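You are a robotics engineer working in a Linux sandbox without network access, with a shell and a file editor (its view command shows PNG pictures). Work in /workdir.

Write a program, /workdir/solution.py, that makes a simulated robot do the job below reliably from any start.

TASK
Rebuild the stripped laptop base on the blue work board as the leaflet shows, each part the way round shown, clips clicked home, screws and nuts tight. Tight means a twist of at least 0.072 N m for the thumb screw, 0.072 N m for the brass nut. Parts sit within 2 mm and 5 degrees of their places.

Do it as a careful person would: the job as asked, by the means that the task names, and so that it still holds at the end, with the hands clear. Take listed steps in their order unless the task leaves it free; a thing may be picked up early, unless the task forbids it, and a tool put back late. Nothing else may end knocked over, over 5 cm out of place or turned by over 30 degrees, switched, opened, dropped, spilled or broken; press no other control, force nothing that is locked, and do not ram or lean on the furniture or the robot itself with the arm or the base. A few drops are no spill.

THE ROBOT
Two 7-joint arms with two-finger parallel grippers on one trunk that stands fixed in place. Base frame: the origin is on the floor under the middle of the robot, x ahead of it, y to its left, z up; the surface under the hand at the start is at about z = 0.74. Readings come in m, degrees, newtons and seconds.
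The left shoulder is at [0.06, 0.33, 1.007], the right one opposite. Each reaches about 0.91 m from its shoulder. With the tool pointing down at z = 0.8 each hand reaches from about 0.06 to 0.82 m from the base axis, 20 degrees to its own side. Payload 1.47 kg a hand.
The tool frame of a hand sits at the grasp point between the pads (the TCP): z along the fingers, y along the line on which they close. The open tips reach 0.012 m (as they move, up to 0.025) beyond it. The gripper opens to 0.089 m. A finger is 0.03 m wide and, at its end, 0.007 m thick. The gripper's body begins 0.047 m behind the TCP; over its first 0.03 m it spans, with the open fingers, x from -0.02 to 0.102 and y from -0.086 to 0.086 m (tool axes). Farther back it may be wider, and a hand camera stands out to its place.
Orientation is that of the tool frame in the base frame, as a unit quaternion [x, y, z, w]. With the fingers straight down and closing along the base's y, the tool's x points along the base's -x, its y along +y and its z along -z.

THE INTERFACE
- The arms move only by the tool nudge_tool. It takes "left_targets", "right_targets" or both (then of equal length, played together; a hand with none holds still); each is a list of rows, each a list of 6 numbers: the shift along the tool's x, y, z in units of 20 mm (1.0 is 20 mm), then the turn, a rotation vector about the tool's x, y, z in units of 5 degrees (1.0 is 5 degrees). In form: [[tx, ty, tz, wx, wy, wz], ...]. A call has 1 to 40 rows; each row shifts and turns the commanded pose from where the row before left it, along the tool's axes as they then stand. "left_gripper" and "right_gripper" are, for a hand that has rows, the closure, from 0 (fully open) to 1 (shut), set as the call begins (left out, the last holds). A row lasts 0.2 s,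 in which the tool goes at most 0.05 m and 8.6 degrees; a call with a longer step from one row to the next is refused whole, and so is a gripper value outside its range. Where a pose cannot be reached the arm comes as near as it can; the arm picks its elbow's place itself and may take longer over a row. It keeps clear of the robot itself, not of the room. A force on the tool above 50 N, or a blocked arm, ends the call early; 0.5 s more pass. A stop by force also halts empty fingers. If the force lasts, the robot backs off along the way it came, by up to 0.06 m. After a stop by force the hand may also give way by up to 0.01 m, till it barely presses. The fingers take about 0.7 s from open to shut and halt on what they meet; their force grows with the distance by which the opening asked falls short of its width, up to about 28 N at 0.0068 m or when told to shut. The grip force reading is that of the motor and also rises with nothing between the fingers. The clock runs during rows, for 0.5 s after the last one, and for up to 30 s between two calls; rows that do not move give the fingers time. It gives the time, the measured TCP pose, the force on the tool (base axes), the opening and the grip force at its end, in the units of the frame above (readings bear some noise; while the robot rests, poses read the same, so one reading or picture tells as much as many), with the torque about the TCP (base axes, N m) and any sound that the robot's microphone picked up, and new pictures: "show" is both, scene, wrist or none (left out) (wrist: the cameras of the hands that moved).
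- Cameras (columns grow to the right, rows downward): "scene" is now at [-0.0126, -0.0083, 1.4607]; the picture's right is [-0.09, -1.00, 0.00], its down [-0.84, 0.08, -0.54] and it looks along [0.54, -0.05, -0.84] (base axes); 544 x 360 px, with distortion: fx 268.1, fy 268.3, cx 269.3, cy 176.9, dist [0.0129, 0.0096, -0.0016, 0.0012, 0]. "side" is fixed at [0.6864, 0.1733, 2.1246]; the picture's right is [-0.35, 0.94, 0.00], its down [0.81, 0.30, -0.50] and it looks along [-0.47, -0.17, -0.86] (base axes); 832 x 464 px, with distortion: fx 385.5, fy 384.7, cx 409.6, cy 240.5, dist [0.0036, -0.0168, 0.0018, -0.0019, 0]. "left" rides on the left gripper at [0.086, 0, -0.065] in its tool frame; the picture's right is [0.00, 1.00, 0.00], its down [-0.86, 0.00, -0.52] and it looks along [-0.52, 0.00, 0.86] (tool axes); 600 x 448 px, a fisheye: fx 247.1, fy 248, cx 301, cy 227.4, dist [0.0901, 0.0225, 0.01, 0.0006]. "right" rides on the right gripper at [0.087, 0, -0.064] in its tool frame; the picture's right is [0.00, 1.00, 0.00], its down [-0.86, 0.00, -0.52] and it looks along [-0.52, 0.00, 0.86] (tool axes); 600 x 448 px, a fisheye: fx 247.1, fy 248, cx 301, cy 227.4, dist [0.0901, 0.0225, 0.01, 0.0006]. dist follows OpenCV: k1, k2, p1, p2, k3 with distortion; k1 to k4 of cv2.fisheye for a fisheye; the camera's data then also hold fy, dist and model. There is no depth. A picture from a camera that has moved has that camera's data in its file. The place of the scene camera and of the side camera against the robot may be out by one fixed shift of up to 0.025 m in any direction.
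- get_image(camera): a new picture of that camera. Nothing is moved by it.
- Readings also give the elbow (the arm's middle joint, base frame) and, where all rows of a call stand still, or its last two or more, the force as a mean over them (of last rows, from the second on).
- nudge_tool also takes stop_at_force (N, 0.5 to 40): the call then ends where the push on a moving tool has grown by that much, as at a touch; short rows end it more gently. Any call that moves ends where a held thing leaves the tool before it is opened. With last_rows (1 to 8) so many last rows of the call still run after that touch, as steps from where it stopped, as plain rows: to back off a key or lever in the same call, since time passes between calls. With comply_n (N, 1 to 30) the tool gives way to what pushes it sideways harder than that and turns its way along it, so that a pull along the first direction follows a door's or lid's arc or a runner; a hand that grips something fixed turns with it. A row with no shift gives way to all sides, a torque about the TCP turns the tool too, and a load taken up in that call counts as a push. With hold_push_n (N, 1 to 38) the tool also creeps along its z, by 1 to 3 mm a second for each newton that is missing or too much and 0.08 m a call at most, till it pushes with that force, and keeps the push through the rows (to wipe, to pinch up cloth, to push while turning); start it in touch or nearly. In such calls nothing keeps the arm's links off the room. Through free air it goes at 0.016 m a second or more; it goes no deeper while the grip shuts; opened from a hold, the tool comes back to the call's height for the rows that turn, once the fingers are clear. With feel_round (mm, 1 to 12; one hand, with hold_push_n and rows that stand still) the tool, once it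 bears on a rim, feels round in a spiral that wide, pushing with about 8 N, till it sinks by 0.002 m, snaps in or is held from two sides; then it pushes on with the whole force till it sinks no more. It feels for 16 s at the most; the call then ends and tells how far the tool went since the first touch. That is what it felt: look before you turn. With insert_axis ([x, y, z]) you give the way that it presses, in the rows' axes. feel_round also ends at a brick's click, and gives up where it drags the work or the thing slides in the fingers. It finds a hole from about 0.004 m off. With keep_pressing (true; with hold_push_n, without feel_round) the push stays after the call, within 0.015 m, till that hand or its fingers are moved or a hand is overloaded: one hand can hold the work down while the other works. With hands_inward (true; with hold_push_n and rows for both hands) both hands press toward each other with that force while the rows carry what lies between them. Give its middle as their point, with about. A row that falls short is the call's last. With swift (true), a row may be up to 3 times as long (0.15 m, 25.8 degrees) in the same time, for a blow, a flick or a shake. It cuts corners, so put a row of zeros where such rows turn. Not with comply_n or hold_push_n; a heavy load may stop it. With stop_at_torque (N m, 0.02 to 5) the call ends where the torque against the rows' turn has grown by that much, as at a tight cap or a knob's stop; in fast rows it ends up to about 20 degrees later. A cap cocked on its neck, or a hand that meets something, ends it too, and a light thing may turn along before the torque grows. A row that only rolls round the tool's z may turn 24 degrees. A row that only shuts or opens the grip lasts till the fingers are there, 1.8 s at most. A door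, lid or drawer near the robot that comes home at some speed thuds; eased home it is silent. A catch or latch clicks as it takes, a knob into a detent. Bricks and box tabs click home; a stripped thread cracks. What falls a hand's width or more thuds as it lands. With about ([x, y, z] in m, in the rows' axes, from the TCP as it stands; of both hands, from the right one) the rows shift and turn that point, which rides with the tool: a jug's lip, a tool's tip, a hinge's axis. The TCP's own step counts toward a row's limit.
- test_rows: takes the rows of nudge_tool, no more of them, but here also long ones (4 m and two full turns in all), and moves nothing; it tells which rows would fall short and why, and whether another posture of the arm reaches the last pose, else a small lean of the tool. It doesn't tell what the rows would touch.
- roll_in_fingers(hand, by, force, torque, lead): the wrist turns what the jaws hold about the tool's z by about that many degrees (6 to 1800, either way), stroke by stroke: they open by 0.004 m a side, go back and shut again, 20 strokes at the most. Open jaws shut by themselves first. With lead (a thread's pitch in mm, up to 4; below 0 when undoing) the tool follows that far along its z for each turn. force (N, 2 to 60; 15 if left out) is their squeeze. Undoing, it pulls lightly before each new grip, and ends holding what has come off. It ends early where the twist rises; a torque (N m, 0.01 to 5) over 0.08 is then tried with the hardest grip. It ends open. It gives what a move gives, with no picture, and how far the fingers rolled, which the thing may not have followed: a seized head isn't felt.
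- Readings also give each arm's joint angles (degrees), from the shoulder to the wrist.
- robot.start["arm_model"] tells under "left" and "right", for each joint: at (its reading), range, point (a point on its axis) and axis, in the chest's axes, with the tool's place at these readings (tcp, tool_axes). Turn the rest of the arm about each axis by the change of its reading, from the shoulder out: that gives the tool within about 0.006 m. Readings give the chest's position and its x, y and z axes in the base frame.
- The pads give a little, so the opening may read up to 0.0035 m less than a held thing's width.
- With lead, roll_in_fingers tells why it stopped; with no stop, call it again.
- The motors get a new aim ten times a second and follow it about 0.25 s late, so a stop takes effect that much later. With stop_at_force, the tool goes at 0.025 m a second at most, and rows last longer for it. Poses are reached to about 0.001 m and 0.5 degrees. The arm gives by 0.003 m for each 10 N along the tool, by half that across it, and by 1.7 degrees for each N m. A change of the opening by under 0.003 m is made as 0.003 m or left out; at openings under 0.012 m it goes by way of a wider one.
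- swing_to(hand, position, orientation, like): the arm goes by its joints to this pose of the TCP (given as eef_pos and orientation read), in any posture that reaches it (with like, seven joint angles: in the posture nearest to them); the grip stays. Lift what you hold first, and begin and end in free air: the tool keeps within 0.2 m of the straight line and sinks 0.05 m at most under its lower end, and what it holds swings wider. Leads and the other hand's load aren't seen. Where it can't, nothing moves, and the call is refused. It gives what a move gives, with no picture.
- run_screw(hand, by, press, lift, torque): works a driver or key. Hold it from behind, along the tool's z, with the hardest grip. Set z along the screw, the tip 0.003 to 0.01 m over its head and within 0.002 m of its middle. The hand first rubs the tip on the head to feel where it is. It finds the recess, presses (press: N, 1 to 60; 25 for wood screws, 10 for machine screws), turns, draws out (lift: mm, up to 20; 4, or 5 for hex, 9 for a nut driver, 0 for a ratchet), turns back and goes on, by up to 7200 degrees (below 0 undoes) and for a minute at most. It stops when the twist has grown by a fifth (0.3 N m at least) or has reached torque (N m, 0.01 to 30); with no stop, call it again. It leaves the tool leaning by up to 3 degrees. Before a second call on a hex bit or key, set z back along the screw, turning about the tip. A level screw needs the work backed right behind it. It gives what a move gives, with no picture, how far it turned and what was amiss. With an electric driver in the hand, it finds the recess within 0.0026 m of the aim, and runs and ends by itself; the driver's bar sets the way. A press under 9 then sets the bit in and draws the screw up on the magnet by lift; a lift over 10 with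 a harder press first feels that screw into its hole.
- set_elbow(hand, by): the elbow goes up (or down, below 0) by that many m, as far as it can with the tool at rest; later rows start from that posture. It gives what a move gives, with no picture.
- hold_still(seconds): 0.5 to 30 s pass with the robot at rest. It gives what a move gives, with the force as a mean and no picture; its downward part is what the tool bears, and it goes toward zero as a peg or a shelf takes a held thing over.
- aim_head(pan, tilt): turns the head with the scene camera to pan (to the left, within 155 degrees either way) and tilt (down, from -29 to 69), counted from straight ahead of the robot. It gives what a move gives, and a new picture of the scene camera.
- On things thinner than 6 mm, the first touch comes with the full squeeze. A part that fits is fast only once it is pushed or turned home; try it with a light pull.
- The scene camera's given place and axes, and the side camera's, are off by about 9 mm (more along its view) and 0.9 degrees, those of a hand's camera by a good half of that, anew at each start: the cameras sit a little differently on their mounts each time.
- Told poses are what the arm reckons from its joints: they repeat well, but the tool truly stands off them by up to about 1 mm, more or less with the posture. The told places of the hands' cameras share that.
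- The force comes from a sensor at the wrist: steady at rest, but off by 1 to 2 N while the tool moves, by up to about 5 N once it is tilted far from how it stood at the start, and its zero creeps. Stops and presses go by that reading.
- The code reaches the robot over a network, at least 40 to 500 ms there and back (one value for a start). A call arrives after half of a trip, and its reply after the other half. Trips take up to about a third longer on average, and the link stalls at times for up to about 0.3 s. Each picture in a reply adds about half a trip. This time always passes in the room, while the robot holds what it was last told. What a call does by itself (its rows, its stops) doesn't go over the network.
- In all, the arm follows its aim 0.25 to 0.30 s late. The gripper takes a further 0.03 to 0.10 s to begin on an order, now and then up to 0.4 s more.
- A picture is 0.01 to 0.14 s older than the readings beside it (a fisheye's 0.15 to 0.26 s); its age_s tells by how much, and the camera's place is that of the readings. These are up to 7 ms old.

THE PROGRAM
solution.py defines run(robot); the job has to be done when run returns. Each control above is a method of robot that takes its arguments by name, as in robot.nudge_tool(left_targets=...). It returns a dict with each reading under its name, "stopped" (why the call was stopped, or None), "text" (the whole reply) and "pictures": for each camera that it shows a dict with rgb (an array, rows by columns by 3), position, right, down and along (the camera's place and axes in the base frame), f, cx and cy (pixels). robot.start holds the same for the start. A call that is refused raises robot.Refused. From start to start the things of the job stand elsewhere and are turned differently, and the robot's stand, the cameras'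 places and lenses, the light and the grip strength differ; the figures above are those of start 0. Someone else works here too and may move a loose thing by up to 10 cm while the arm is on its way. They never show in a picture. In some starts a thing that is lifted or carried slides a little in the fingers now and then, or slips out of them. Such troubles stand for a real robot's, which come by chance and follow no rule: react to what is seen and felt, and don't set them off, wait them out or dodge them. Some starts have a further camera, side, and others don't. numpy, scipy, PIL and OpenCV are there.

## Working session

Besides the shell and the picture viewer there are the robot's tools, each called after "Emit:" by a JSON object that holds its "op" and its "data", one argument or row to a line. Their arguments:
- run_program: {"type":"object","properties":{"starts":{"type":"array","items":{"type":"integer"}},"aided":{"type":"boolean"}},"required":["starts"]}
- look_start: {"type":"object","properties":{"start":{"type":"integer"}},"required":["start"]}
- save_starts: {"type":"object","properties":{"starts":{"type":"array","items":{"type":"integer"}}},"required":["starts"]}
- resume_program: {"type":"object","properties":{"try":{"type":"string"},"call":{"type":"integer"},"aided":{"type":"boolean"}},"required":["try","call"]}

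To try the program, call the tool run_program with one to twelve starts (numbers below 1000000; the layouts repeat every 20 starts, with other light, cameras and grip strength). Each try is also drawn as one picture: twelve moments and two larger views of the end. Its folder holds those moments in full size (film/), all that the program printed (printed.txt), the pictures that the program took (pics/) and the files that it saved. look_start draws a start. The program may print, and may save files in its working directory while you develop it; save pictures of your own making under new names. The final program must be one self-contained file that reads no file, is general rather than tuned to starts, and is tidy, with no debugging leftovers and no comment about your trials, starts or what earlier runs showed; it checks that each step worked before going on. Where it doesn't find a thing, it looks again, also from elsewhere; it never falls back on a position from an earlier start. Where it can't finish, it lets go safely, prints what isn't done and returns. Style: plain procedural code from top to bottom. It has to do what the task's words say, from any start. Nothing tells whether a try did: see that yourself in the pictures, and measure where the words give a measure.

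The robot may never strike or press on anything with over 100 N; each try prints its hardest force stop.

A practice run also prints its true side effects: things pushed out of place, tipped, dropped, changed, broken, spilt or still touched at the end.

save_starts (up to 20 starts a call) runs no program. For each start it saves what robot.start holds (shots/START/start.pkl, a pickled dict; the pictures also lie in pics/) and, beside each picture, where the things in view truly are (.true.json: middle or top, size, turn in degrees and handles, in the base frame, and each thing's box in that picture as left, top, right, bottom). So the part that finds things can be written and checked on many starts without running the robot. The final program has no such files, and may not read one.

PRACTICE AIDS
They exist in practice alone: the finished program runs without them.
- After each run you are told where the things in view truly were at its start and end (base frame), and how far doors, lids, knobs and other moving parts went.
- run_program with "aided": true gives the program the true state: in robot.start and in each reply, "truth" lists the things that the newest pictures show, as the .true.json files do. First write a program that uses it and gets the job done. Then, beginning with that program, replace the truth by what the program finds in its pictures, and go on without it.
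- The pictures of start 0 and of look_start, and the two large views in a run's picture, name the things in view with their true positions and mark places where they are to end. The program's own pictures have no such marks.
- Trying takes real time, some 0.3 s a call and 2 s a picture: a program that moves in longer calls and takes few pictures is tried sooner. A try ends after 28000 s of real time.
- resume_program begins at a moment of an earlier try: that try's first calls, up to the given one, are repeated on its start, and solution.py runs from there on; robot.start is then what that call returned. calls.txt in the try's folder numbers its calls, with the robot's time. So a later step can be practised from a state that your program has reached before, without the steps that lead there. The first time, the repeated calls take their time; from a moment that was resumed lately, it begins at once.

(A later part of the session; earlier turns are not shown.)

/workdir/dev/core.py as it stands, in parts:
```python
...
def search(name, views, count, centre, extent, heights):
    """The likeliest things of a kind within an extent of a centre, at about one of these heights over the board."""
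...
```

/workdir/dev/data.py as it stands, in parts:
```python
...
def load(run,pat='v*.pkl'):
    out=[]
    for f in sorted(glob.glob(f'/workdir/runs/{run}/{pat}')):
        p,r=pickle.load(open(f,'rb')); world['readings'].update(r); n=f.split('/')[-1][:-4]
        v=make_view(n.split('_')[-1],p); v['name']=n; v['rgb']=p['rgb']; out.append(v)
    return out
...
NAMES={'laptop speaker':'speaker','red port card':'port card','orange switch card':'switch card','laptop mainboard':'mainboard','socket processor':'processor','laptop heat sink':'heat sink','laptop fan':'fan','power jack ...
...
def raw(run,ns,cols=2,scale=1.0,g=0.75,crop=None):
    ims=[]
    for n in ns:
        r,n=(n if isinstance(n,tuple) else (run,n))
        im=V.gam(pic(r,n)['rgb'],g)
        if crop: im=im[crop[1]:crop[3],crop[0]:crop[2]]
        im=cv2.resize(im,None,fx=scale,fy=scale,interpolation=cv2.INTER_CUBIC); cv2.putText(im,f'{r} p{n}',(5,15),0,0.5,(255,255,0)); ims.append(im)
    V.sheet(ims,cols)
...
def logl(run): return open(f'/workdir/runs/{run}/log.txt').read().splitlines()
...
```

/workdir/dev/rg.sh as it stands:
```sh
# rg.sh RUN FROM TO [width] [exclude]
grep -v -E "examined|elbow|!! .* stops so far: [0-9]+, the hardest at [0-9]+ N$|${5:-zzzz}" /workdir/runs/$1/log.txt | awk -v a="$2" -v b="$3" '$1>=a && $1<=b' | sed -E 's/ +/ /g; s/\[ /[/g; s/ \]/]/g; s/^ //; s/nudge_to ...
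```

```bash
cd /workdir/dev; grep -v "!!" ../runs/015_start135/log.txt | grep -n -E "STEP|DROPPED|LOST|examined|found|FAILED|STATE" | cut -c1-210 | sed -n 1,90p
```

```text
2:   2 p000    5.1 STEP 0 fan
3:   4 p001    8.4 examined fan 1 5.46 0.79 [[ 520.02 -345.44  747.31] r[ 0.2  1.1 50.1]] level 5.43 [[ 520.05 -345.41  747.45] r[ 0.   0.1 50.2]] [2.9, 3.1, 3.2]
5:   6 p002   11.9 examined fan 2 4.97 0.69 [[ 519.96 -345.39  747.51] r[ 0.2  0.7 50.2]] level 4.98 [[ 519.98 -345.36  747.61] r[ 0.   0.1 50.2]] [2.7, 2.8, 2.9]
15:  24 p007   51.1 STATE 0 real 116
16:  24 p007   51.1 STEP 3 drive
17:  27 p008   58.9 examined drive 1 5.55 0.75 [[609.42 248.93 746.03] r[-0.9 -1.9 77.3]] level 5.52 [[609.36 248.99 746.09] r[ 0.  -0.  77.3]] [3.1]
19:  29 p009   62.2 examined drive 2 5.14 0.68 [[609.24 248.95 746.48] r[ 0.2 -0.6 77.4]] level 5.04 [[609.22 248.95 746.54] r[ 0.1 -0.1 77.4]] [2.5]
30:  47 p014   99.3 STATE 3 real 266
31:  47 p014   99.3 STEP 4 switch card
32:  49 p015  103.3 examined switch card 1 5.31 0.73 [[517.97 365.22 755.44] r[0.4 0.2 0.1]] level 5.28 [[517.98 365.19 755.41] r[0.  0.  0.1]] []
34:  51 p016  106.6 examined switch card 2 4.80 0.63 [[517.9  365.21 755.32] r[-0.  -0.1 -0.3]] level 4.82 [[517.89 365.21 755.32] r[-0.  -0.  -0.2]] []
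39:  58 p017  120.5 DROPPED switch card [ 34.39 134.19  19.42]
40:  58 p017  120.5 LOST switch card [[624.   154.55 770.33] r[ 0.5 -0.   0.2]] 21.80
41:  60 p018  122.9 examined switch card 1 4.60 0.70 [[606.51 189.01 749.24] r[-1.   0.8 -0.1]] level 4.71 [[606.4  189.49 748.25] r[-0.   0.  -0.2]] []
43:  62 p019  126.2 examined switch card 2 4.42 0.67 [[606.26 189.9  747.51] r[  0.8   0.2 179.8]] level 4.49 [[606.26 189.91 747.47] r[  0.    0.  179.7]] []
48:  69 p020  138.5 DROPPED switch card [ 28.96 145.97  15.93]
49:  69 p020  138.5 LOST switch card [[618.5  166.31 766.87] r[  0.    0.  179.7]] 21.80
50:  71 p021  140.8 examined switch card 1 4.32 0.68 [[612.07 178.   753.38] r[-17.9  -0.4  -1.4]] level 2.72 [[611.97 179.29 753.23] r[ 0.  -0.  -1.3]] []
52:  73 p022  144.6 examined switch card 2 3.92 0.59 [[611.89 178.54 751.57] r[-17.2   0.4  -1.9]] level 2.40 [[611.8  179.39 752.67] r[-0.  -0.  -1.9]] []
63:  90 p027  178.7 STATE 4 real 562
64:  90 p027  178.7 STEP 5 port card
65:  92 p028  183.9 examined port card 1 5.02 0.69 [[525.21 224.97 755.86] r[ 1.2 -0.3  0.2]] level 5.00 [[525.24 224.92 755.79] r[ 0.  -0.   0.2]] [3.1]
67:  94 p029  187.2 examined port card 2 5.08 0.73 [[525.22 224.98 755.8 ] r[ 0.9 -0.1  0.2]] level 5.08 [[525.23 224.95 755.79] r[0.  0.  0.2]] [2.7]
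72: 101 p030  199.6 DROPPED port card [-72.93 152.59  18.65]
73: 101 p030  199.6 LOST port card [[516.38 172.07 769.87] r[0.3 0.1 0.2]] 22.20
74: 103 p031  201.8 examined port card 1 3.81 0.44 [[520.65 206.1  758.16] r[-5.8  0.3  0.2]] level 3.93 [[520.65 206.58 756.91] r[-0.   0.  -0.1]] [2.8]
76: 105 p032  205.5 examined port card 2 5.16 0.79 [[521.27 208.05 751.78] r[21.5  0.   0.2]] level 3.18 [[521.17 208.1  750.82] r[0.  0.  0.2]] [2.4]
78: 107 p033  209.7 examined port card 3 4.64 0.76 [[521.27 208.06 751.71] r[22.1 -0.   0.2]] level 2.65 [[521.17 208.02 750.47] r[0.  0.  0.1]] [2.0]
83: 114 p034  222.9 DROPPED port card [-74.92 133.9   22.9 ]
84: 114 p034  222.9 LOST port card [[514.47 153.37 774.11] r[ 0.3 -0.   0.1]] 22.20
85: 116 p035  225.3 examined port card 1 3.51 0.39 [[519.19 188.02 751.48] r[-11.7   0.5  -2.4]] level 3.24 [[519.15 188.21 750.32] r[-0. -0. -1.]] [2.9]
87: 118 p036  230.9 examined port card 2 4.17 0.59 [[519.2  187.36 750.86] r[-18.    0.8  -1.3]] level 2.91 [[519.52 188.46 749.54] r[-0.   0.  -0.9]] [2.4]
89: 120 p037  237.0 examined port card 3 4.38 0.63 [[519.25 187.31 750.85] r[-17.5   0.1  -1.6]] level 2.83 [[519.37 187.58 751.52] r[-0.   0.  -1.1]] [2.4]
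98: 135 p042  263.2 STATE 5 real 801
99: 135 p042  263.2 STEP 6 jack
100: 137 p043  267.7 examined jack 1 5.67 0.78 [[640.73 421.67 747.3 ] r[  0.8  -0.8 150.7]] level 5.65 [[640.82 421.52 747.33] r[  0.   -0.  150.9]] [np.float64(3.1), np.float64(3.7), np.float64(5.7)]
102: 139 p044  271.9 examined jack 2 4.87 0.67 [[641.65 421.56 748.32] r[ -3.3  -0.7 151.7]] level 4.91 [[640.98 421.58 748.14] r[  0.   0. 151.]] [np.float64(3.0), np.float64(3.2), np.float64(4.8)]
107: 146 p045  288.9 DROPPED jack [ 36.14 188.25  14.26]
108: 146 p045  288.9 LOST jack [[625.72 208.4  765.76] r[ 0.1 -0.   0.5]] 22.20
109: 148 p046  291.2 examined jack 1 5.14 0.78 [[619.23 161.99 764.77] r[-75.8  68.4 -71.5]] level 4.76 [[619.45 161.33 764.5 ] r[-69.5  69.  -69. ]] [np.float64(4.8), np.float64(4.9), np.float64(5.1)]
110: 156 p050  311.4 examined jack 5 2.47 0.63 [[626.67 158.27 755.43] r[-120.2 -113.9   25.2]] level 1.48 [[624.6  158.28 755.65] r[132.6 121.7  -0. ]] [np.float64(1.7), np.float64(2.4), np.float64(2.5)]
112: 158 p051  322.2 examined jack 6 2.59 0.62 [[617.97 159.71 752.86] r[-90.2  88.5 -57.2]] level 1.73 [[618.79 158.69 749.12] r[-69.3  69.3 -69.3]] [np.float64(1.9), np.float64(2.3), np.float64(2.6)]
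114: 160 p052  340.2 examined jack 7 2.29 0.59 [[617.85 160.   753.01] r[-89.3  90.4 -56.6]] level 1.57 [[618.66 159.61 749.4 ] r[-68.3  70.8 -70.8]] [np.float64(0.9), np.float64(1.0), np.float64(1.6)]
118: 167 p053  365.3 examined jack 1 5.37 0.91 [[616.46 159.29 762.84] r[-0.9 90.  -1. ]] level 4.52 [[616.55 159.38 762.79] r[-0.4 90.   0.4]] [np.float64(5.0), np.float64(5.0), np.float64(5.3)]
119: 175 p057  384.0 examined jack 5 2.47 0.58 [[626.35 165.11 749.73] r[  10.5  131.  -109.7]] level 1.82 [[625.31 164.77 747.67] r[  -0.6  127.  -127. ]] [np.float64(2.1), np.float64(2.4), np.float64(2.4)]
121: 177 p058  395.7 examined jack 6 2.65 0.58 [[633.09 158.92 751.64] r[-76.7 -86.5  55. ]] level 1.76 [[632.12 158.56 749.93] r[-69.2 -69.4  69.4]] [np.float64(2.2), np.float64(2.4), np.float64(2.6)]
123: 179 p059  409.5 examined jack 7 2.80 0.65 [[633.52 158.67 753.21] r[-86.4 -90.   52.3]] level 1.70 [[632.51 158.16 749.64] r[-70.  -68.1  68.1]] [np.float64(2.0), np.float64(2.2), np.float64(2.8)]
127: 187 p060  438.6 examined jack 1 5.78 0.93 [[635.23 157.21 762.88] r[-122.9   -1.6  130. ]] level 4.87 [[635.5  157.14 763.11] r[ 127.1    0.4 -127.1]] [np.float64(5.5), np.float64(5.5), np.float64(5.8)]
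128: 195 p064  460.3 examined jack 5 2.44 0.55 [[633.42 159.36 750.23] r[-79.2 -73.1  71.9]] level 1.77 [[632.88 158.59 750.1 ] r[-69.1 -69.6  69.6]] [np.float64(2.0), np.float64(2.4), np.float64(2.4)]
130: 197 p065  473.9 examined jack 6 2.52 0.61 [[634.24 158.93 752.41] r[-87.  -84.2  60.5]] level 1.84 [[634.23 158.36 749.93] r[-69.  -69.8  69.8]] [np.float64(1.3), np.float64(1.4), np.float64(1.6)]
132: 199 p066  484.4 examined jack 7 2.49 0.58 [[633.56 157.54 749.99] r[-74.9 -78.3  60.1]] level 1.95 [[632.68 157.69 749.19] r[-69.4 -69.1  69.1]] [np.float64(2.4), np.float64(2.4), np.float64(2.5)]
134: 201 p067  495.3 examined jack 8 2.39 0.59 [[626.77 162.84 747.5 ] r[   5.3  123.8 -125.1]] level 2.48 [[626.27 162.82 747.33] r[  -0.2  127.2 -127.2]] [np.float64(2.2), np.float64(2.3), np.float64(2.3)]
137: 207 p068  518.8 examined jack 1 5.41 0.87 [[633.45 160.32 763.32] r[-69.2 -69.2  69.7]] level 5.40 [[633.49 160.4  763.47] r[-69.2 -69.4  69.4]] [np.float64(4.9), np.float64(5.4), np.float64(5.4)]
138: 215 p072  537.7 examined jack 5 2.31 0.56 [[625.9  152.64 752.53] r[-109.6    2.6    3.6]] level 1.61 [[626.16 151.99 750.58] r[-90.    0.1  -0.1]] [np.float64(1.7), np.float64(1.9), np.float64(2.3)]
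140: 217 p073  549.2 examined jack 6 2.76 0.65 [[625.94 152.59 755.11] r[-115.7    1.7    2.2]] level 1.15 [[625.84 151.76 752.36] r[-90.    1.9  -1.9]] [np.float64(1.5), np.float64(1.8), np.float64(2.8)]
145: 228 p074  580.0 examined jack 1 5.47 0.84 [[618.95 157.51 763.01] r[-0.4 90.5 -0.8]] level 4.90 [[619.36 157.47 762.  ] r[ 0.3 90.  -0.3]] [np.float64(5.2), np.float64(5.4), np.float64(5.5)]
146: 236 p078  600.6 examined jack 5 2.78 0.64 [[625.55 158.05 755.71] r[-172.5    1.5  -19.9]] level 2.49 [[626.03 158.13 755.49] r[180.   -0.3   0. ]] [np.float64(2.5), np.float64(2.6), np.float64(2.8)]
148: 238 p079  614.7 examined jack 6 2.36 0.55 [[633.28 159.69 749.87] r[-77.7 -77.1  63.3]] level 2.07 [[633.   159.8  748.09] r[-69.6 -68.8  68.8]] [np.float64(2.2), np.float64(2.3), np.float64(2.4)]
150: 240 p080  627.2 examined jack 7 2.25 0.55 [[633.32 160.16 749.59] r[-79.4 -75.4  62.9]] level 2.04 [[633.   160.53 747.94] r[-69.6 -68.7  68.7]] [np.float64(2.1), np.float64(2.2), np.float64(2.2)]
153: 251 p084  653.9 found jack [[624.41 267.97 747.44] r[-0.2 -0.  43.7]] 4.77
154: 251 p084  653.9 found jack [[626.5  152.99 769.85] r[ 121.5 -130.7    5.4]] 1.87
155: 253 p085  668.1 examined jack 1 5.76 0.81 [[624.61 267.85 747.62] r[-2.5  0.4 42. ]] level 5.31 [[624.39 268.29 747.53] r[-0.   0.  42.5]] [np.float64(3.5), np.float64(3.7), np.float64(5.8)]
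157: 255 p086  672.6 examined jack 2 4.19 0.54 [[624.73 268.79 747.72] r[ 1.6 -1.6 41.7]] level 4.23 [[624.38 268.23 747.31] r[-0.   0.  42.4]] [np.float64(2.9), np.float64(2.9), np.float64(4.2)]
162: 262 p087  687.3 DROPPED jack [-13.41 138.65  21.06]
163: 262 p087  687.3 LOST jack [[576.45 158.52 772.45] r[ 0.3 -0.3  0.3]] 24.20
164: 264 p088  689.6 examined jack 1 5.09 0.74 [[592.06 195.81 747.73] r[-1.3  1.5 24.6]] level 4.93 [[592.45 196.2  747.65] r[-0.  -0.  23.6]] [np.float64(3.3), np.float64(3.6), np.float64(4.8)]
166: 266 p089  694.6 examined jack 2 4.59 0.59 [[593.5  197.01 747.85] r[ 3.9 -4.  20. ]] level 4.39 [[592.63 195.89 748.33] r[ 0.  -0.  21.6]] [np.float64(2.8), np.float64(2.9), np.float64(4.6)]
178: 283 p094  725.6 STATE 6 real 2224
179: 283 p094  725.6 STEP 1 speaker
180: 299 p102  760.2 found speaker [[378.64 281.96 758.4 ] r[ 2.3 96.3  0.7]] 1.67
181: 333 p118  856.3 found speaker [[379.07 293.83 757.38] r[  6.1 105.2   2.7]] 1.82
182: 341 p122  879.7 found speaker [[725.94 331.77 757.03] r[ 126.5   -3.3 -126.1]] 0.72
183: 360 p131  937.4 examined speaker 1 -0.55 0.20 [[379.31 290.59 755.42] r[ 6.2 78.8  0.5]] level -0.57 [[379.1  288.87 756.61] r[ 4.2 89.9 -4.3]] [np.float64(-0.9), np.float64(-0.8), np.float64(-0.6)]
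184: 362 p132  940.4 examined speaker 1 1.73 0.46 [[375.57 288.91 746.58] r[-0.2 84.3 -1.5]] level 1.45 [[375.   288.77 746.93] r[ 0.5 90.  -0.5]] [np.float64(-0.1), np.float64(0.0), np.float64(0.5)]
186: 364 p133  944.1 examined speaker 2 -0.04 0.27 [[376.42 288.2  749.81] r[-2.1 66.1 -8.9]] level -0.48 [[376.25 289.07 752.47] r[ 4.7 89.9 -4.7]] [np.float64(-0.4), np.float64(-0.0), np.float64(-0.0)]
188: 366 p134  948.4 examined speaker 1 1.09 0.42 [[374.91 288.62 746.6 ] r[ 0.9 88.7  1.8]] level 1.09 [[374.83 288.63 746.64] r[ 0. 90. -0.]] [np.float64(0.5), np.float64(0.6), np.float64(1.1)]
190: 368 p135  952.3 examined speaker 2 0.31 0.30 [[374.87 288.69 748.33] r[ 2.2 80.1  4.1]] level -0.43 [[373.27 288.9  750.79] r[-0.2 90.   0.2]] [np.float64(-0.7), np.float64(-0.6), np.float64(-0.1)]
192: 370 p136  956.3 examined speaker 3 -0.49 0.25 [[377.27 288.52 746.99] r[ 2.3 67.3  2.7]] level -1.11 [[378.25 288.41 747.06] r[-0.3 90.   0.2]] [np.float64(-1.0), np.float64(-0.8), np.float64(-0.5)]
193: 373 p137  969.7 examined speaker 1 4.08 0.82 [[440.1  387.2  747.15] r[  0.3  -0.4 -88.8]] level 4.03 [[440.08 387.2  747.07] r[  0.   -0.  -88.9]] [np.float64(1.2), np.float64(1.5), np.float64(1.6)]
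195: 375 p138  973.5 examined speaker 2 4.48 0.79 [[440.08 387.18 747.43] r[  0.4  -0.2 -88.9]] level 4.48 [[440.06 387.16 747.5 ] r[  0.   -0.  -88.9]] [np.float64(1.6), np.float64(2.6), np.float64(4.5)]
200: 382 p139  988.1 DROPPED speaker [-89.17 150.    19.51]
201: 382 p139  988.1 LOST speaker [[501.24 169.48 770.2 ] r[   0.1    0.1 -179.9]] 24.20
```

```bash
cd /workdir/dev; python -c "
from data import *
raw('015_start135',[46,132,('015_start129',64),('015_start134',21)],2,1.0)
"
```

```text
(no output)
```

View /tmp/a.png

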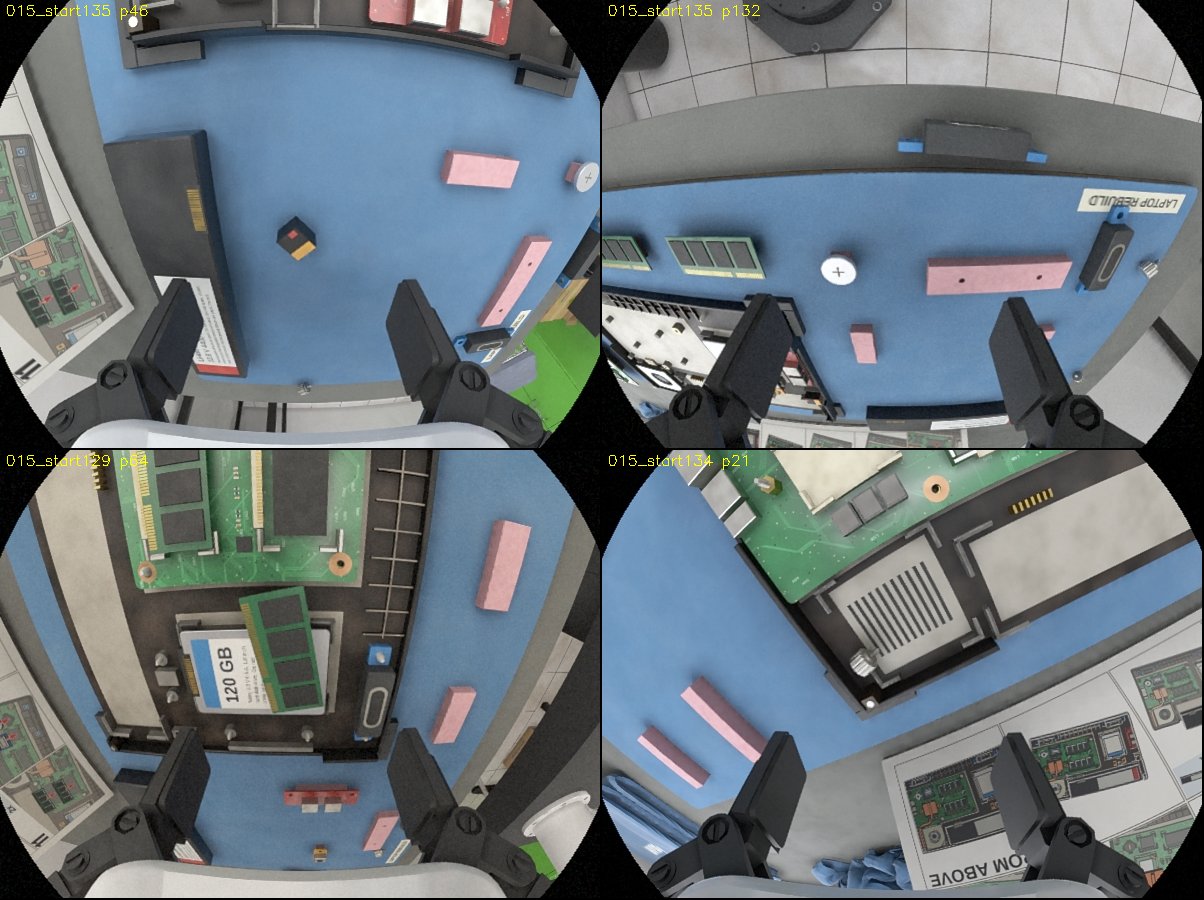

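```bash
cd /workdir/runs; for d in 013_* 014_* 015_*; do awk -v d=$d '/STEP/{st=$5" "$6} /in hand/{t=$3} /DROPPED/{f=$1} /LOST/{ if ($1!=f) printf "%s call %s %s step %s dt=%.1f | ", d,$1,$2,st,$3-t }' $d/log.txt; echo -n; echo "  [$d steps: $(grep -c STEP $d/log.txt)]"; done | cut -c1-330; cat 015_start128/printed.txt | head -20; ls 015_start128 | grep -v "^p[0-9]" | head -30
```

```text
  [013_start100 steps: 5]
  [013_start101 steps: 2]
  [013_start102 steps: 3]
  [013_start103 steps: 5]
  [013_start104 steps: 0]
013_start105 call 116 p046 step 14 memory dt=3.6 | 013_start105 call 366 p145 step 15 memory dt=4.2 |   [013_start105 steps: 5]
  [013_start108 steps: 3]
  [013_start109 steps: 5]
  [013_start112 steps: 0]
  [013_start113 steps: 0]
013_start114 call 93 p039 step 11 heat dt=2.2 | 013_start114 call 93 p039 step 11 heat dt=2.2 | 013_start114 call 103 p042 step 11 heat dt=3.6 | 013_start114 call 131 p052 step 11 heat dt=2.0 | 013_start114 call 131 p052 step 11 heat dt=2.0 |   [013_start114 steps: 5]
  [013_start115 steps: 0]
  [014_start120 steps: 3]
  [014_start122 steps: 4]
014_start123 call 76 p032 step 10 processor dt=4.0 |   [014_start123 steps: 2]
014_start124 call 209 p077 step 3 drive dt=5.4 | 014_start124 call 219 p080 step 3 drive dt=3.3 |   [014_start124 steps: 7]
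014_start125 call 474 p158 step 11 heat dt=4.4 |   [014_start125 steps: 7]
  [014_start128 steps: 9]
  [014_start129 steps: 6]
014_start132 call 76 p032 step 10 processor dt=3.7 | 014_start132 call 96 p037 step 10 processor dt=1.2 | 014_start132 call 96 p037 step 10 processor dt=1.2 | 014_start132 call 124 p044 step 10 processor dt=3.8 |   [014_start132 steps: 5]
  [014_start133 steps: 3]
014_start134 call 288 p108 step 11 heat dt=3.7 | 014_start134 call 298 p111 step 11 heat dt=3.2 |   [014_start134 steps: 5]
  [014_start135 steps: 5]
  [014_start136 steps: 2]
  [015_start120 steps: 4]
  [015_start122 steps: 9]
015_start123 call 35 p011 step 10 processor dt=7.1 | 015_start123 call 193 p049 step 10 processor dt=4.9 |   [015_start123 steps: 4]
015_start124 call 81 p020 step 10 processor dt=18.0 | 015_start124 call 81 p020 step 10 processor dt=18.0 | 015_start124 call 149 p038 step 10 processor dt=5.4 | 015_start124 call 352 p090 step 10 processor dt=2.6 |   [015_start124 steps: 2]
  [015_start125 steps: 0]
  [015_start128 steps: 8]
  [015_start129 steps: 8]
  [015_start132 steps: 5]
015_start133 call 469 p137 step 10 processor dt=7.3 |   [015_start133 steps: 7]
  [015_start134 steps: 4]
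  [015_start135 steps: 6]
015_start136 call 83 p019 step 17 radio dt=19.4 | 015_start136 call 152 p037 step 14 memory dt=6.2 | 015_start136 call 176 p043 step 14 memory dt=6.5 |   [015_start136 steps: 3]
FAILED 4 switch card
calls.txt
film
film.png
log.txt
pics
printed.txt
replies.txt
solution.py
state_0.pkl
state_1.pkl
state_2.pkl
state_3.pkl
state_4.pkl
state_5.pkl
state_6.pkl
state_7.pkl
state_stock.pkl
```

```bash
cd /workdir/dev; sh rg.sh 014_start134 278 312 170 "plan|host"; echo; sh rg.sh 014_start125 462 476 170 "plan|host"; echo; sh rg.sh 014_start123 66 77 170 "plan|host"; echo;  sh rg.sh 014_start132 66 77 170 "plan|host"; echo; sh rg.sh 015_start123 25 36 170 "plan|host"; echo; sh rg.sh 015_start133 458 470 170 "plan|host"; echo; sh rg.sh 014_start124 198 222 170 "plan|host"
```

```text
278 p105 412.9 DROPPED heat sink [-50.56 -80.88 80.68]
278 p105 412.9 LOST heat sink [[490.23 -60.72 803.28] r[0.4 -0.1 153.8]] 17.90
284 p107 421.7 felt plate 0.31
284 p107 421.7 down 0 [-0.28 -0.15 0.] 14.80 [-0.1 -0.4 0.4]
285 p107 422.7 shut [[0.19 0.2 -0.01] r[0.1 0.1 -0.1]] 5.90 [-0.3 -0.3 0.] 27.6
286 p108 422.7 in hand [0.14 0.23 -0.52] [-1.54 -2.03 0.6]
288 p108 426.4 !! the held thing left the tool; 
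288 p108 426.4 LOST heat sink [[478.66 -76.05 804.22] r[2.9 -3. 92.6]] 0.00
294 p110 435.4 felt plate -0.13
294 p110 435.4 down 0 [-0.03 0.47 0.] 15.20 [-1. -0.5 2.1]
295 p110 436.6 shut [[-0.01 -0.43 0.13] r[-0.1 -0.1 0.1]] 5.90 [-0.7 -0.4 1.3] 26.6
296 p111 436.6 in hand [0.14 0.14 0.01] [-0.5 -0.11 0.17]
298 p111 439.8 !! the held thing left the tool; 
298 p111 439.8 LOST heat sink [[466.28 -88.5 803.22] r[-15.4 -11.8 94.4]] 0.00
304 p113 449.4 felt plate -0.61
304 p113 449.4 down 0 [0.21 0.06 -0.] 14.80 [-1.3 -0.3 1.5]
305 p113 450.4 shut [[-0.42 0.31 -0.11] r[0.1 -0.2 -0.]] 5.90 [-2. -0.9 0.6] 27.3
306 p114 450.4 in hand [0.13 0.05 -0.38] [-0.03 -0. 0.2]
311 p116 458 slip 0.28 0.25 [0.2 0.06 0.26] [0.99 -0.1 0.05]
312 p116 462.3 touch [[0.72 0.4 1.13] r[-0.1 -0.1 0.]] [-0.2 -0.3 0.6] [0.05 0.04 0.02] 5.90

464 p155 743.5 DROPPED heat sink [-41.32 -67.53 71.03]
464 p155 743.5 LOST heat sink [[498.49 3.73 794.25] r[-0.1 0. -86.6]] 18.10
470 p157 752.5 felt plate 0.23
470 p157 752.5 down 0 [-0.17 0.53 0.] 15.30 [-0.3 0.4 0.7]
471 p157 753.5 shut [[0.08 -0.64 -0.02] r[0.1 0.1 0.1]] 6.00 [-0.3 0.3 0.] 27.7
472 p158 753.5 in hand [0. 0.03 -0.02] [-0.01 -0.6 0.73]
474 p158 757.9 !! the held thing left the tool; 
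474 p158 757.9 LOST heat sink [[477.31 -21.5 812.46] r[-0. 0.2 -0.1]] 0.00

71 p031 162 down 0.14 [-0.01 0.12 -0.14] 43.70 [-0.4 -0.7 0.2]
73 p031 165 shut [[-0.09 -0.02 0.44] r[-0.1 -0.1 -0.2]] 34.90 [-0.4 -0.8 0.2] 27
74 p032 165 in hand [-0.23 -0.26 0.38] [-0.32 0.36 -0.28]
76 p032 169 !! the held thing left the tool; 
76 p032 169 LOST processor [[551.6 75.72 797.62] r[0.1 0. 0.3]] 26.90

71 p031 139 down 0.03 [0.19 0.24 -0.03] 43.90 [-0.1 0.1 -0.1]
73 p031 141 shut [[-0.29 -0.13 1.43] r[-0.1 -0.1 0.1]] 34.90 [0. -0.1 0.1] 27.6
74 p032 141 in hand [-0.15 -0.19 -0.24] [-0.37 0.33 -0.04]
76 p032 144.7 !! the held thing left the tool; 
76 p032 144.7 LOST processor [[533.04 31.58 799.74] r[-0. -0.1 -0.3]] 27.40

28 p009 53 down -0.25 [-0.48 0.21 0.25] 44.10 [-0.1 -0.3 0.]
30 p009 56 shut [[0.58 -0.21 -0.05] r[0.1 0.1 -0.1]] 34.90 [-0.4 -0.8 0.1] 27.1
31 p010 56 in hand [-0.1 -0.27 -0.23] [-0.02 0.15 -0.22]
35 p011 63.1 !! the held thing left the tool; 
35 p011 63.1 LOST processor [[582.37 29.42 775.42] r[-0. 0.1 0.]] 27.30

462 p135 736.1 down -0.53 [-0.45 0.21 0.53] 44.40 [-0.1 0.9 -0.3]
464 p135 738.4 shut [[0.16 -0.15 0.37] r[-0. 0. 0.1]] 34.80 [-0.4 0.2 2.5] 22.3
465 p136 738.4 in hand [0.38 -0.02 -0.21] [0.08 -0.11 0.13]
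469 p137 745.7 !! the held thing left the tool; 
469 p137 745.7 LOST processor [[432.26 -171.53 775.03] r[0.1 0.1 0.2]] 25.90

203 p075 376.6 down -0.08 [-0.5 -0.35 0.08] 62.80 [0.9 0.4 0.3]
204 p075 378.2 shut [[0.54 0.47 0.11] r[0.2 -0. 0.1]] 53.80 [1. 0.1 0.1] 27.1
205 p076 378.2 in hand [-1.84 0.03 1.89] [0.4 -1.17 0.03]
209 p077 383.6 !! the held thing left the tool; 
209 p077 383.6 LOST drive [[417.57 149.6 763.65] r[0. -0.1 -0.2]] 46.00
215 p079 391.9 down 0.10 [0.35 -0.38 -0.1] 62.80 [0.2 0.1 0.]
216 p079 393.5 shut [[-0.35 0.38 0.3] r[-0. 0.2 0.1]] 53.80 [0.2 0.3 -0.2] 27.3
217 p080 393.5 in hand [-1.25 -0.05 0.2] [1.33 -0.34 0.13]
219 p080 396.8 !! the held thing left the tool; 
219 p080 396.8 LOST drive [[363.08 149.5 788.26] r[-0.2 -0.3 0.1]] 46.00
```

```bash
cd /workdir/dev; cat > mkset.py <<'EOF'
from data import *
out=[]
for run in sorted(glob.glob('/workdir/runs/01[45]_*')):
    run=run.split('/')[-1]; L=logl(run); 
    for i,l in enumerate(L):
        m=re.match(r'\s*(\d+) p(\d+)\s+[\d.]+ LOST ([a-z ]+) \[\[(.*?)\]',l)
        if not m or (out and out[-1]['run']==run and out[-1]['call']==int(m[1])): continue
        name=m[3]; p0=int(m[2]); lost=np.array(m[4].split(),float); p1=p0+8; 
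        for l2 in L[i+1:]:
            if re.search(' (down|drag|STATE|CHECK|pressed) ',l2): p1=int(re.search(r'p(\d+)',l2)[1]); break
        ps=[];T=None
        for n in range(p0+1,min(p1,p0+8)+1):
            try: k=pickle.load(open(f'/workdir/runs/{run}/p{n:03d}.pkl','rb'))
            except Exception: break
            tr=k['truth']; tr=tr['things'] if isinstance(tr,dict) else tr
            c=[t for t in tr or [] if any(kk in t['name'] and v==name for kk,v in NAMES.items())]
            if not c: continue
            t=min(c,key=lambda t:math.dist(np.array(t['centre'])[:2]*1000,lost[:2])); c=np.array(t['centre'])*1000
            if math.dist(c[:2],lost[:2])>150: continue
            q=(c-k['pose'][:3,3])@k['pose'][:3,:3]
            if np.linalg.norm(q)<190 and q[2]/np.linalg.norm(q)>0.6: ps.append(n); T=t
        if ps: out.append(dict(run=run,call=int(m[1]),name=name,pics=ps,lost=lost,truth=T))
pickle.dump(out,open('drops.pkl','wb'))
print(len(out),out[0]['truth'])
for i,d in enumerate(out): t=d['truth']; print(i,d['run'][:3]+d['run'][-4:],d['name'],d['pics'][:4],'tilt',t.get('tilt'),'z',round(t['centre'][2]*1000),'off',round(math.dist(np.array(t['centre'])[:2]*1000,d['lost'][:2])),end=' | ')
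EOF
python mkset.py
```

```text
81 {'name': 'socket processor', 'centre': [0.479, 0.058, 0.756], 'size': [0.035, 0.035, 0.002], 'yaw': -90.0, 'tilt': 157, 'foot_top_z': [0.748, 0.764]}
0 014t123 processor [33] tilt 157 z 756 off 75 | 1 014t124 fan [26, 27] tilt 0 z 753 off 23 | 2 014t124 speaker [36, 37] tilt 10 z 760 off 21 | 3 014t124 speaker [46, 51, 52] tilt 0 z 754 off 31 | 4 014t124 speaker [54, 55, 56, 59] tilt 0 z 754 off 32 | 5 014t124 speaker [62, 63, 64] tilt 1 z 765 off 23 | 6 014t124 drive [73, 74, 75] tilt 12 z 765 off 17 | 7 014t124 drive [78, 79] tilt 1 z 761 off 11 | 8 014t124 drive [81, 82, 83] tilt 13 z 766 off 2 | 9 014t124 switch card [92, 97, 98] tilt 17 z 758 off 37 | 10 014t124 switch card [100, 105, 106] tilt 0 z 755 off 20 | 11 014t124 switch card [108, 109, 110] tilt 0 z 752 off 21 | 12 014t124 port card [119, 120] tilt 0 z 768 off 2 | 13 014t124 jack [133, 134, 135, 136] tilt 90 z 756 off 24 | 14 014t125 cell [118] tilt 3 z 767 off 19 | 15 014t125 memory [130, 131] tilt 0 z 769 off 16 | 16 014t125 processor [143, 144] tilt 0 z 749 off 18 | 17 014t125 heat sink [156, 157] tilt 9 z 771 off 53 | 18 014t125 heat sink [159, 160] tilt 2 z 760 off 30 | 19 014t128 memory [79, 80] tilt 4 z 766 off 20 | 20 014t128 memory [89, 90] tilt 0 z 767 off 19 | 21 014t132 processor [33, 34] tilt 1 z 764 off 15 | 22 014t132 processor [38, 39] tilt 1 z 764 off 3 | 23 014t132 processor [45, 46] tilt 0 z 749 off 34 | 24 014t133 screw [33, 34, 35] tilt 90 z 754 off 39 | 25 014t133 screw [37, 43] tilt 90 z 754 off 27 | 26 014t133 screw [45, 46] tilt 180 z 755 off 22 | 27 014t134 mainboard [26, 27, 28, 32] tilt 3 z 770 off 20 | 28 014t134 mainboard [38, 39, 40, 43] tilt 3 z 770 off 20 | 29 014t134 mainboard [46, 47] tilt 3 z 770 off 21 | 30 014t134 processor [56, 57, 60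, 61] tilt 25 z 759 off 30 | 31 014t134 processor [64, 65] tilt 0 z 749 off 18 | 32 014t134 heat sink [74, 75, 78, 79] tilt 30 z 759 off 44 | 33 014t134 heat sink [82, 83, 87, 88] tilt 27 z 758 off 53 | 34 014t134 heat sink [90, 91, 95, 96] tilt 25 z 762 off 48 | 35 014t134 heat sink [98, 99, 103, 104] tilt 30 z 759 off 53 | 36 014t134 heat sink [106, 107] tilt 5 z 767 off 48 | 37 014t134 heat sink [109, 110] tilt 23 z 761 off 39 | 38 014t134 heat sink [112, 113] tilt 15 z 764 off 40 | 39 014t134 memory [127, 129, 130, 132] tilt 175 z 761 off 20 | 40 014t134 memory [136, 138, 141, 142] tilt 8 z 768 off 38 | 41 014t134 memory [188, 189] tilt 14 z 758 off 14 | 42 014t135 jack [26, 29, 31, 32] tilt 90 z 755 off 37 | 43 014t135 jack [38, 39, 44] tilt 0 z 754 off 43 | 44 014t135 jack [66, 67, 68, 69] tilt 90 z 755 off 8 | 45 014t135 port card [86, 87] tilt 22 z 763 off 11 | 46 014t135 switch card [99, 100, 103, 104] tilt 0 z 755 off 26 | 47 014t135 switch card [107, 111] tilt 180 z 755 off 41 | 48 014t135 drive [167, 168] tilt 9 z 766 off 15 | 49 014t135 speaker [219, 220] tilt 0 z 754 off 5 | 50 015t123 processor [12, 13, 14, 15] tilt 21 z 767 off 37 | 51 015t123 processor [50, 51] tilt 5 z 765 off 8 | 52 015t124 processor [26, 27] tilt 161 z 756 off 143 | 53 015t124 processor [39, 40, 42] tilt 170 z 756 off 90 | 54 015t124 processor [91, 92] tilt 180 z 752 off 6 | 55 015t128 fan [4, 5, 9, 10] tilt 9 z 759 off 83 | 56 015t128 speaker [19, 20] tilt 133 z 764 off 19 | 57 015t128 speaker [42, 43] tilt 6 z 767 off 38 | 58 015t128 drive [52, 53, 54] tilt 8 z 764 off 33 | 59 015t128 switch card [63, 65, 68] tilt 39 z 762 off 38 | 60 015t128 port card [105, 106, 107] tilt 0 z 752 off 32 | 61 015t128 jack [126, 127] tilt 0 z 757 off 28 | 62 015t129 processor [32, 33, 37, 38] tilt 24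 z 759 off 48 | 63 015t129 memory [50, 51, 52] tilt 19 z 754 off 35 | 64 015t129 memory [64, 65] tilt 0 z 763 off 40 | 65 015t132 screw [35, 37, 40, 41] tilt 90 z 757 off 80 | 66 015t133 memory [95, 96] tilt 5 z 766 off 35 | 67 015t133 memory [98, 99] tilt 5 z 766 off 33 | 68 015t133 processor [108, 109] tilt 7 z 756 off 36 | 69 015t133 processor [130, 131, 132] tilt 14 z 753 off 39 | 70 015t133 processor [138, 139] tilt 22 z 770 off 14 | 71 015t134 screw [21, 22, 23, 24] tilt 90 z 757 off 36 | 72 015t135 switch card [18, 19] tilt 0 z 752 off 40 | 73 015t135 switch card [21, 22] tilt 18 z 758 off 14 | 74 015t135 port card [31, 32, 33] tilt 23 z 756 off 34 | 75 015t135 port card [35, 36, 37] tilt 17 z 756 off 35 | 76 015t135 jack [46, 49, 50, 51] tilt 0 z 754 off 59 | 77 015t135 jack [88, 89] tilt 0 z 754 off 40 | 78 015t136 radio card [20, 21, 22, 23] tilt 31 z 756 off 25 | 79 015t136 memory [38, 39] tilt 28 z 772 off 6 | 80 015t136 memory [44, 46, 47, 49] tilt 165 z 762 off 16 | 
```

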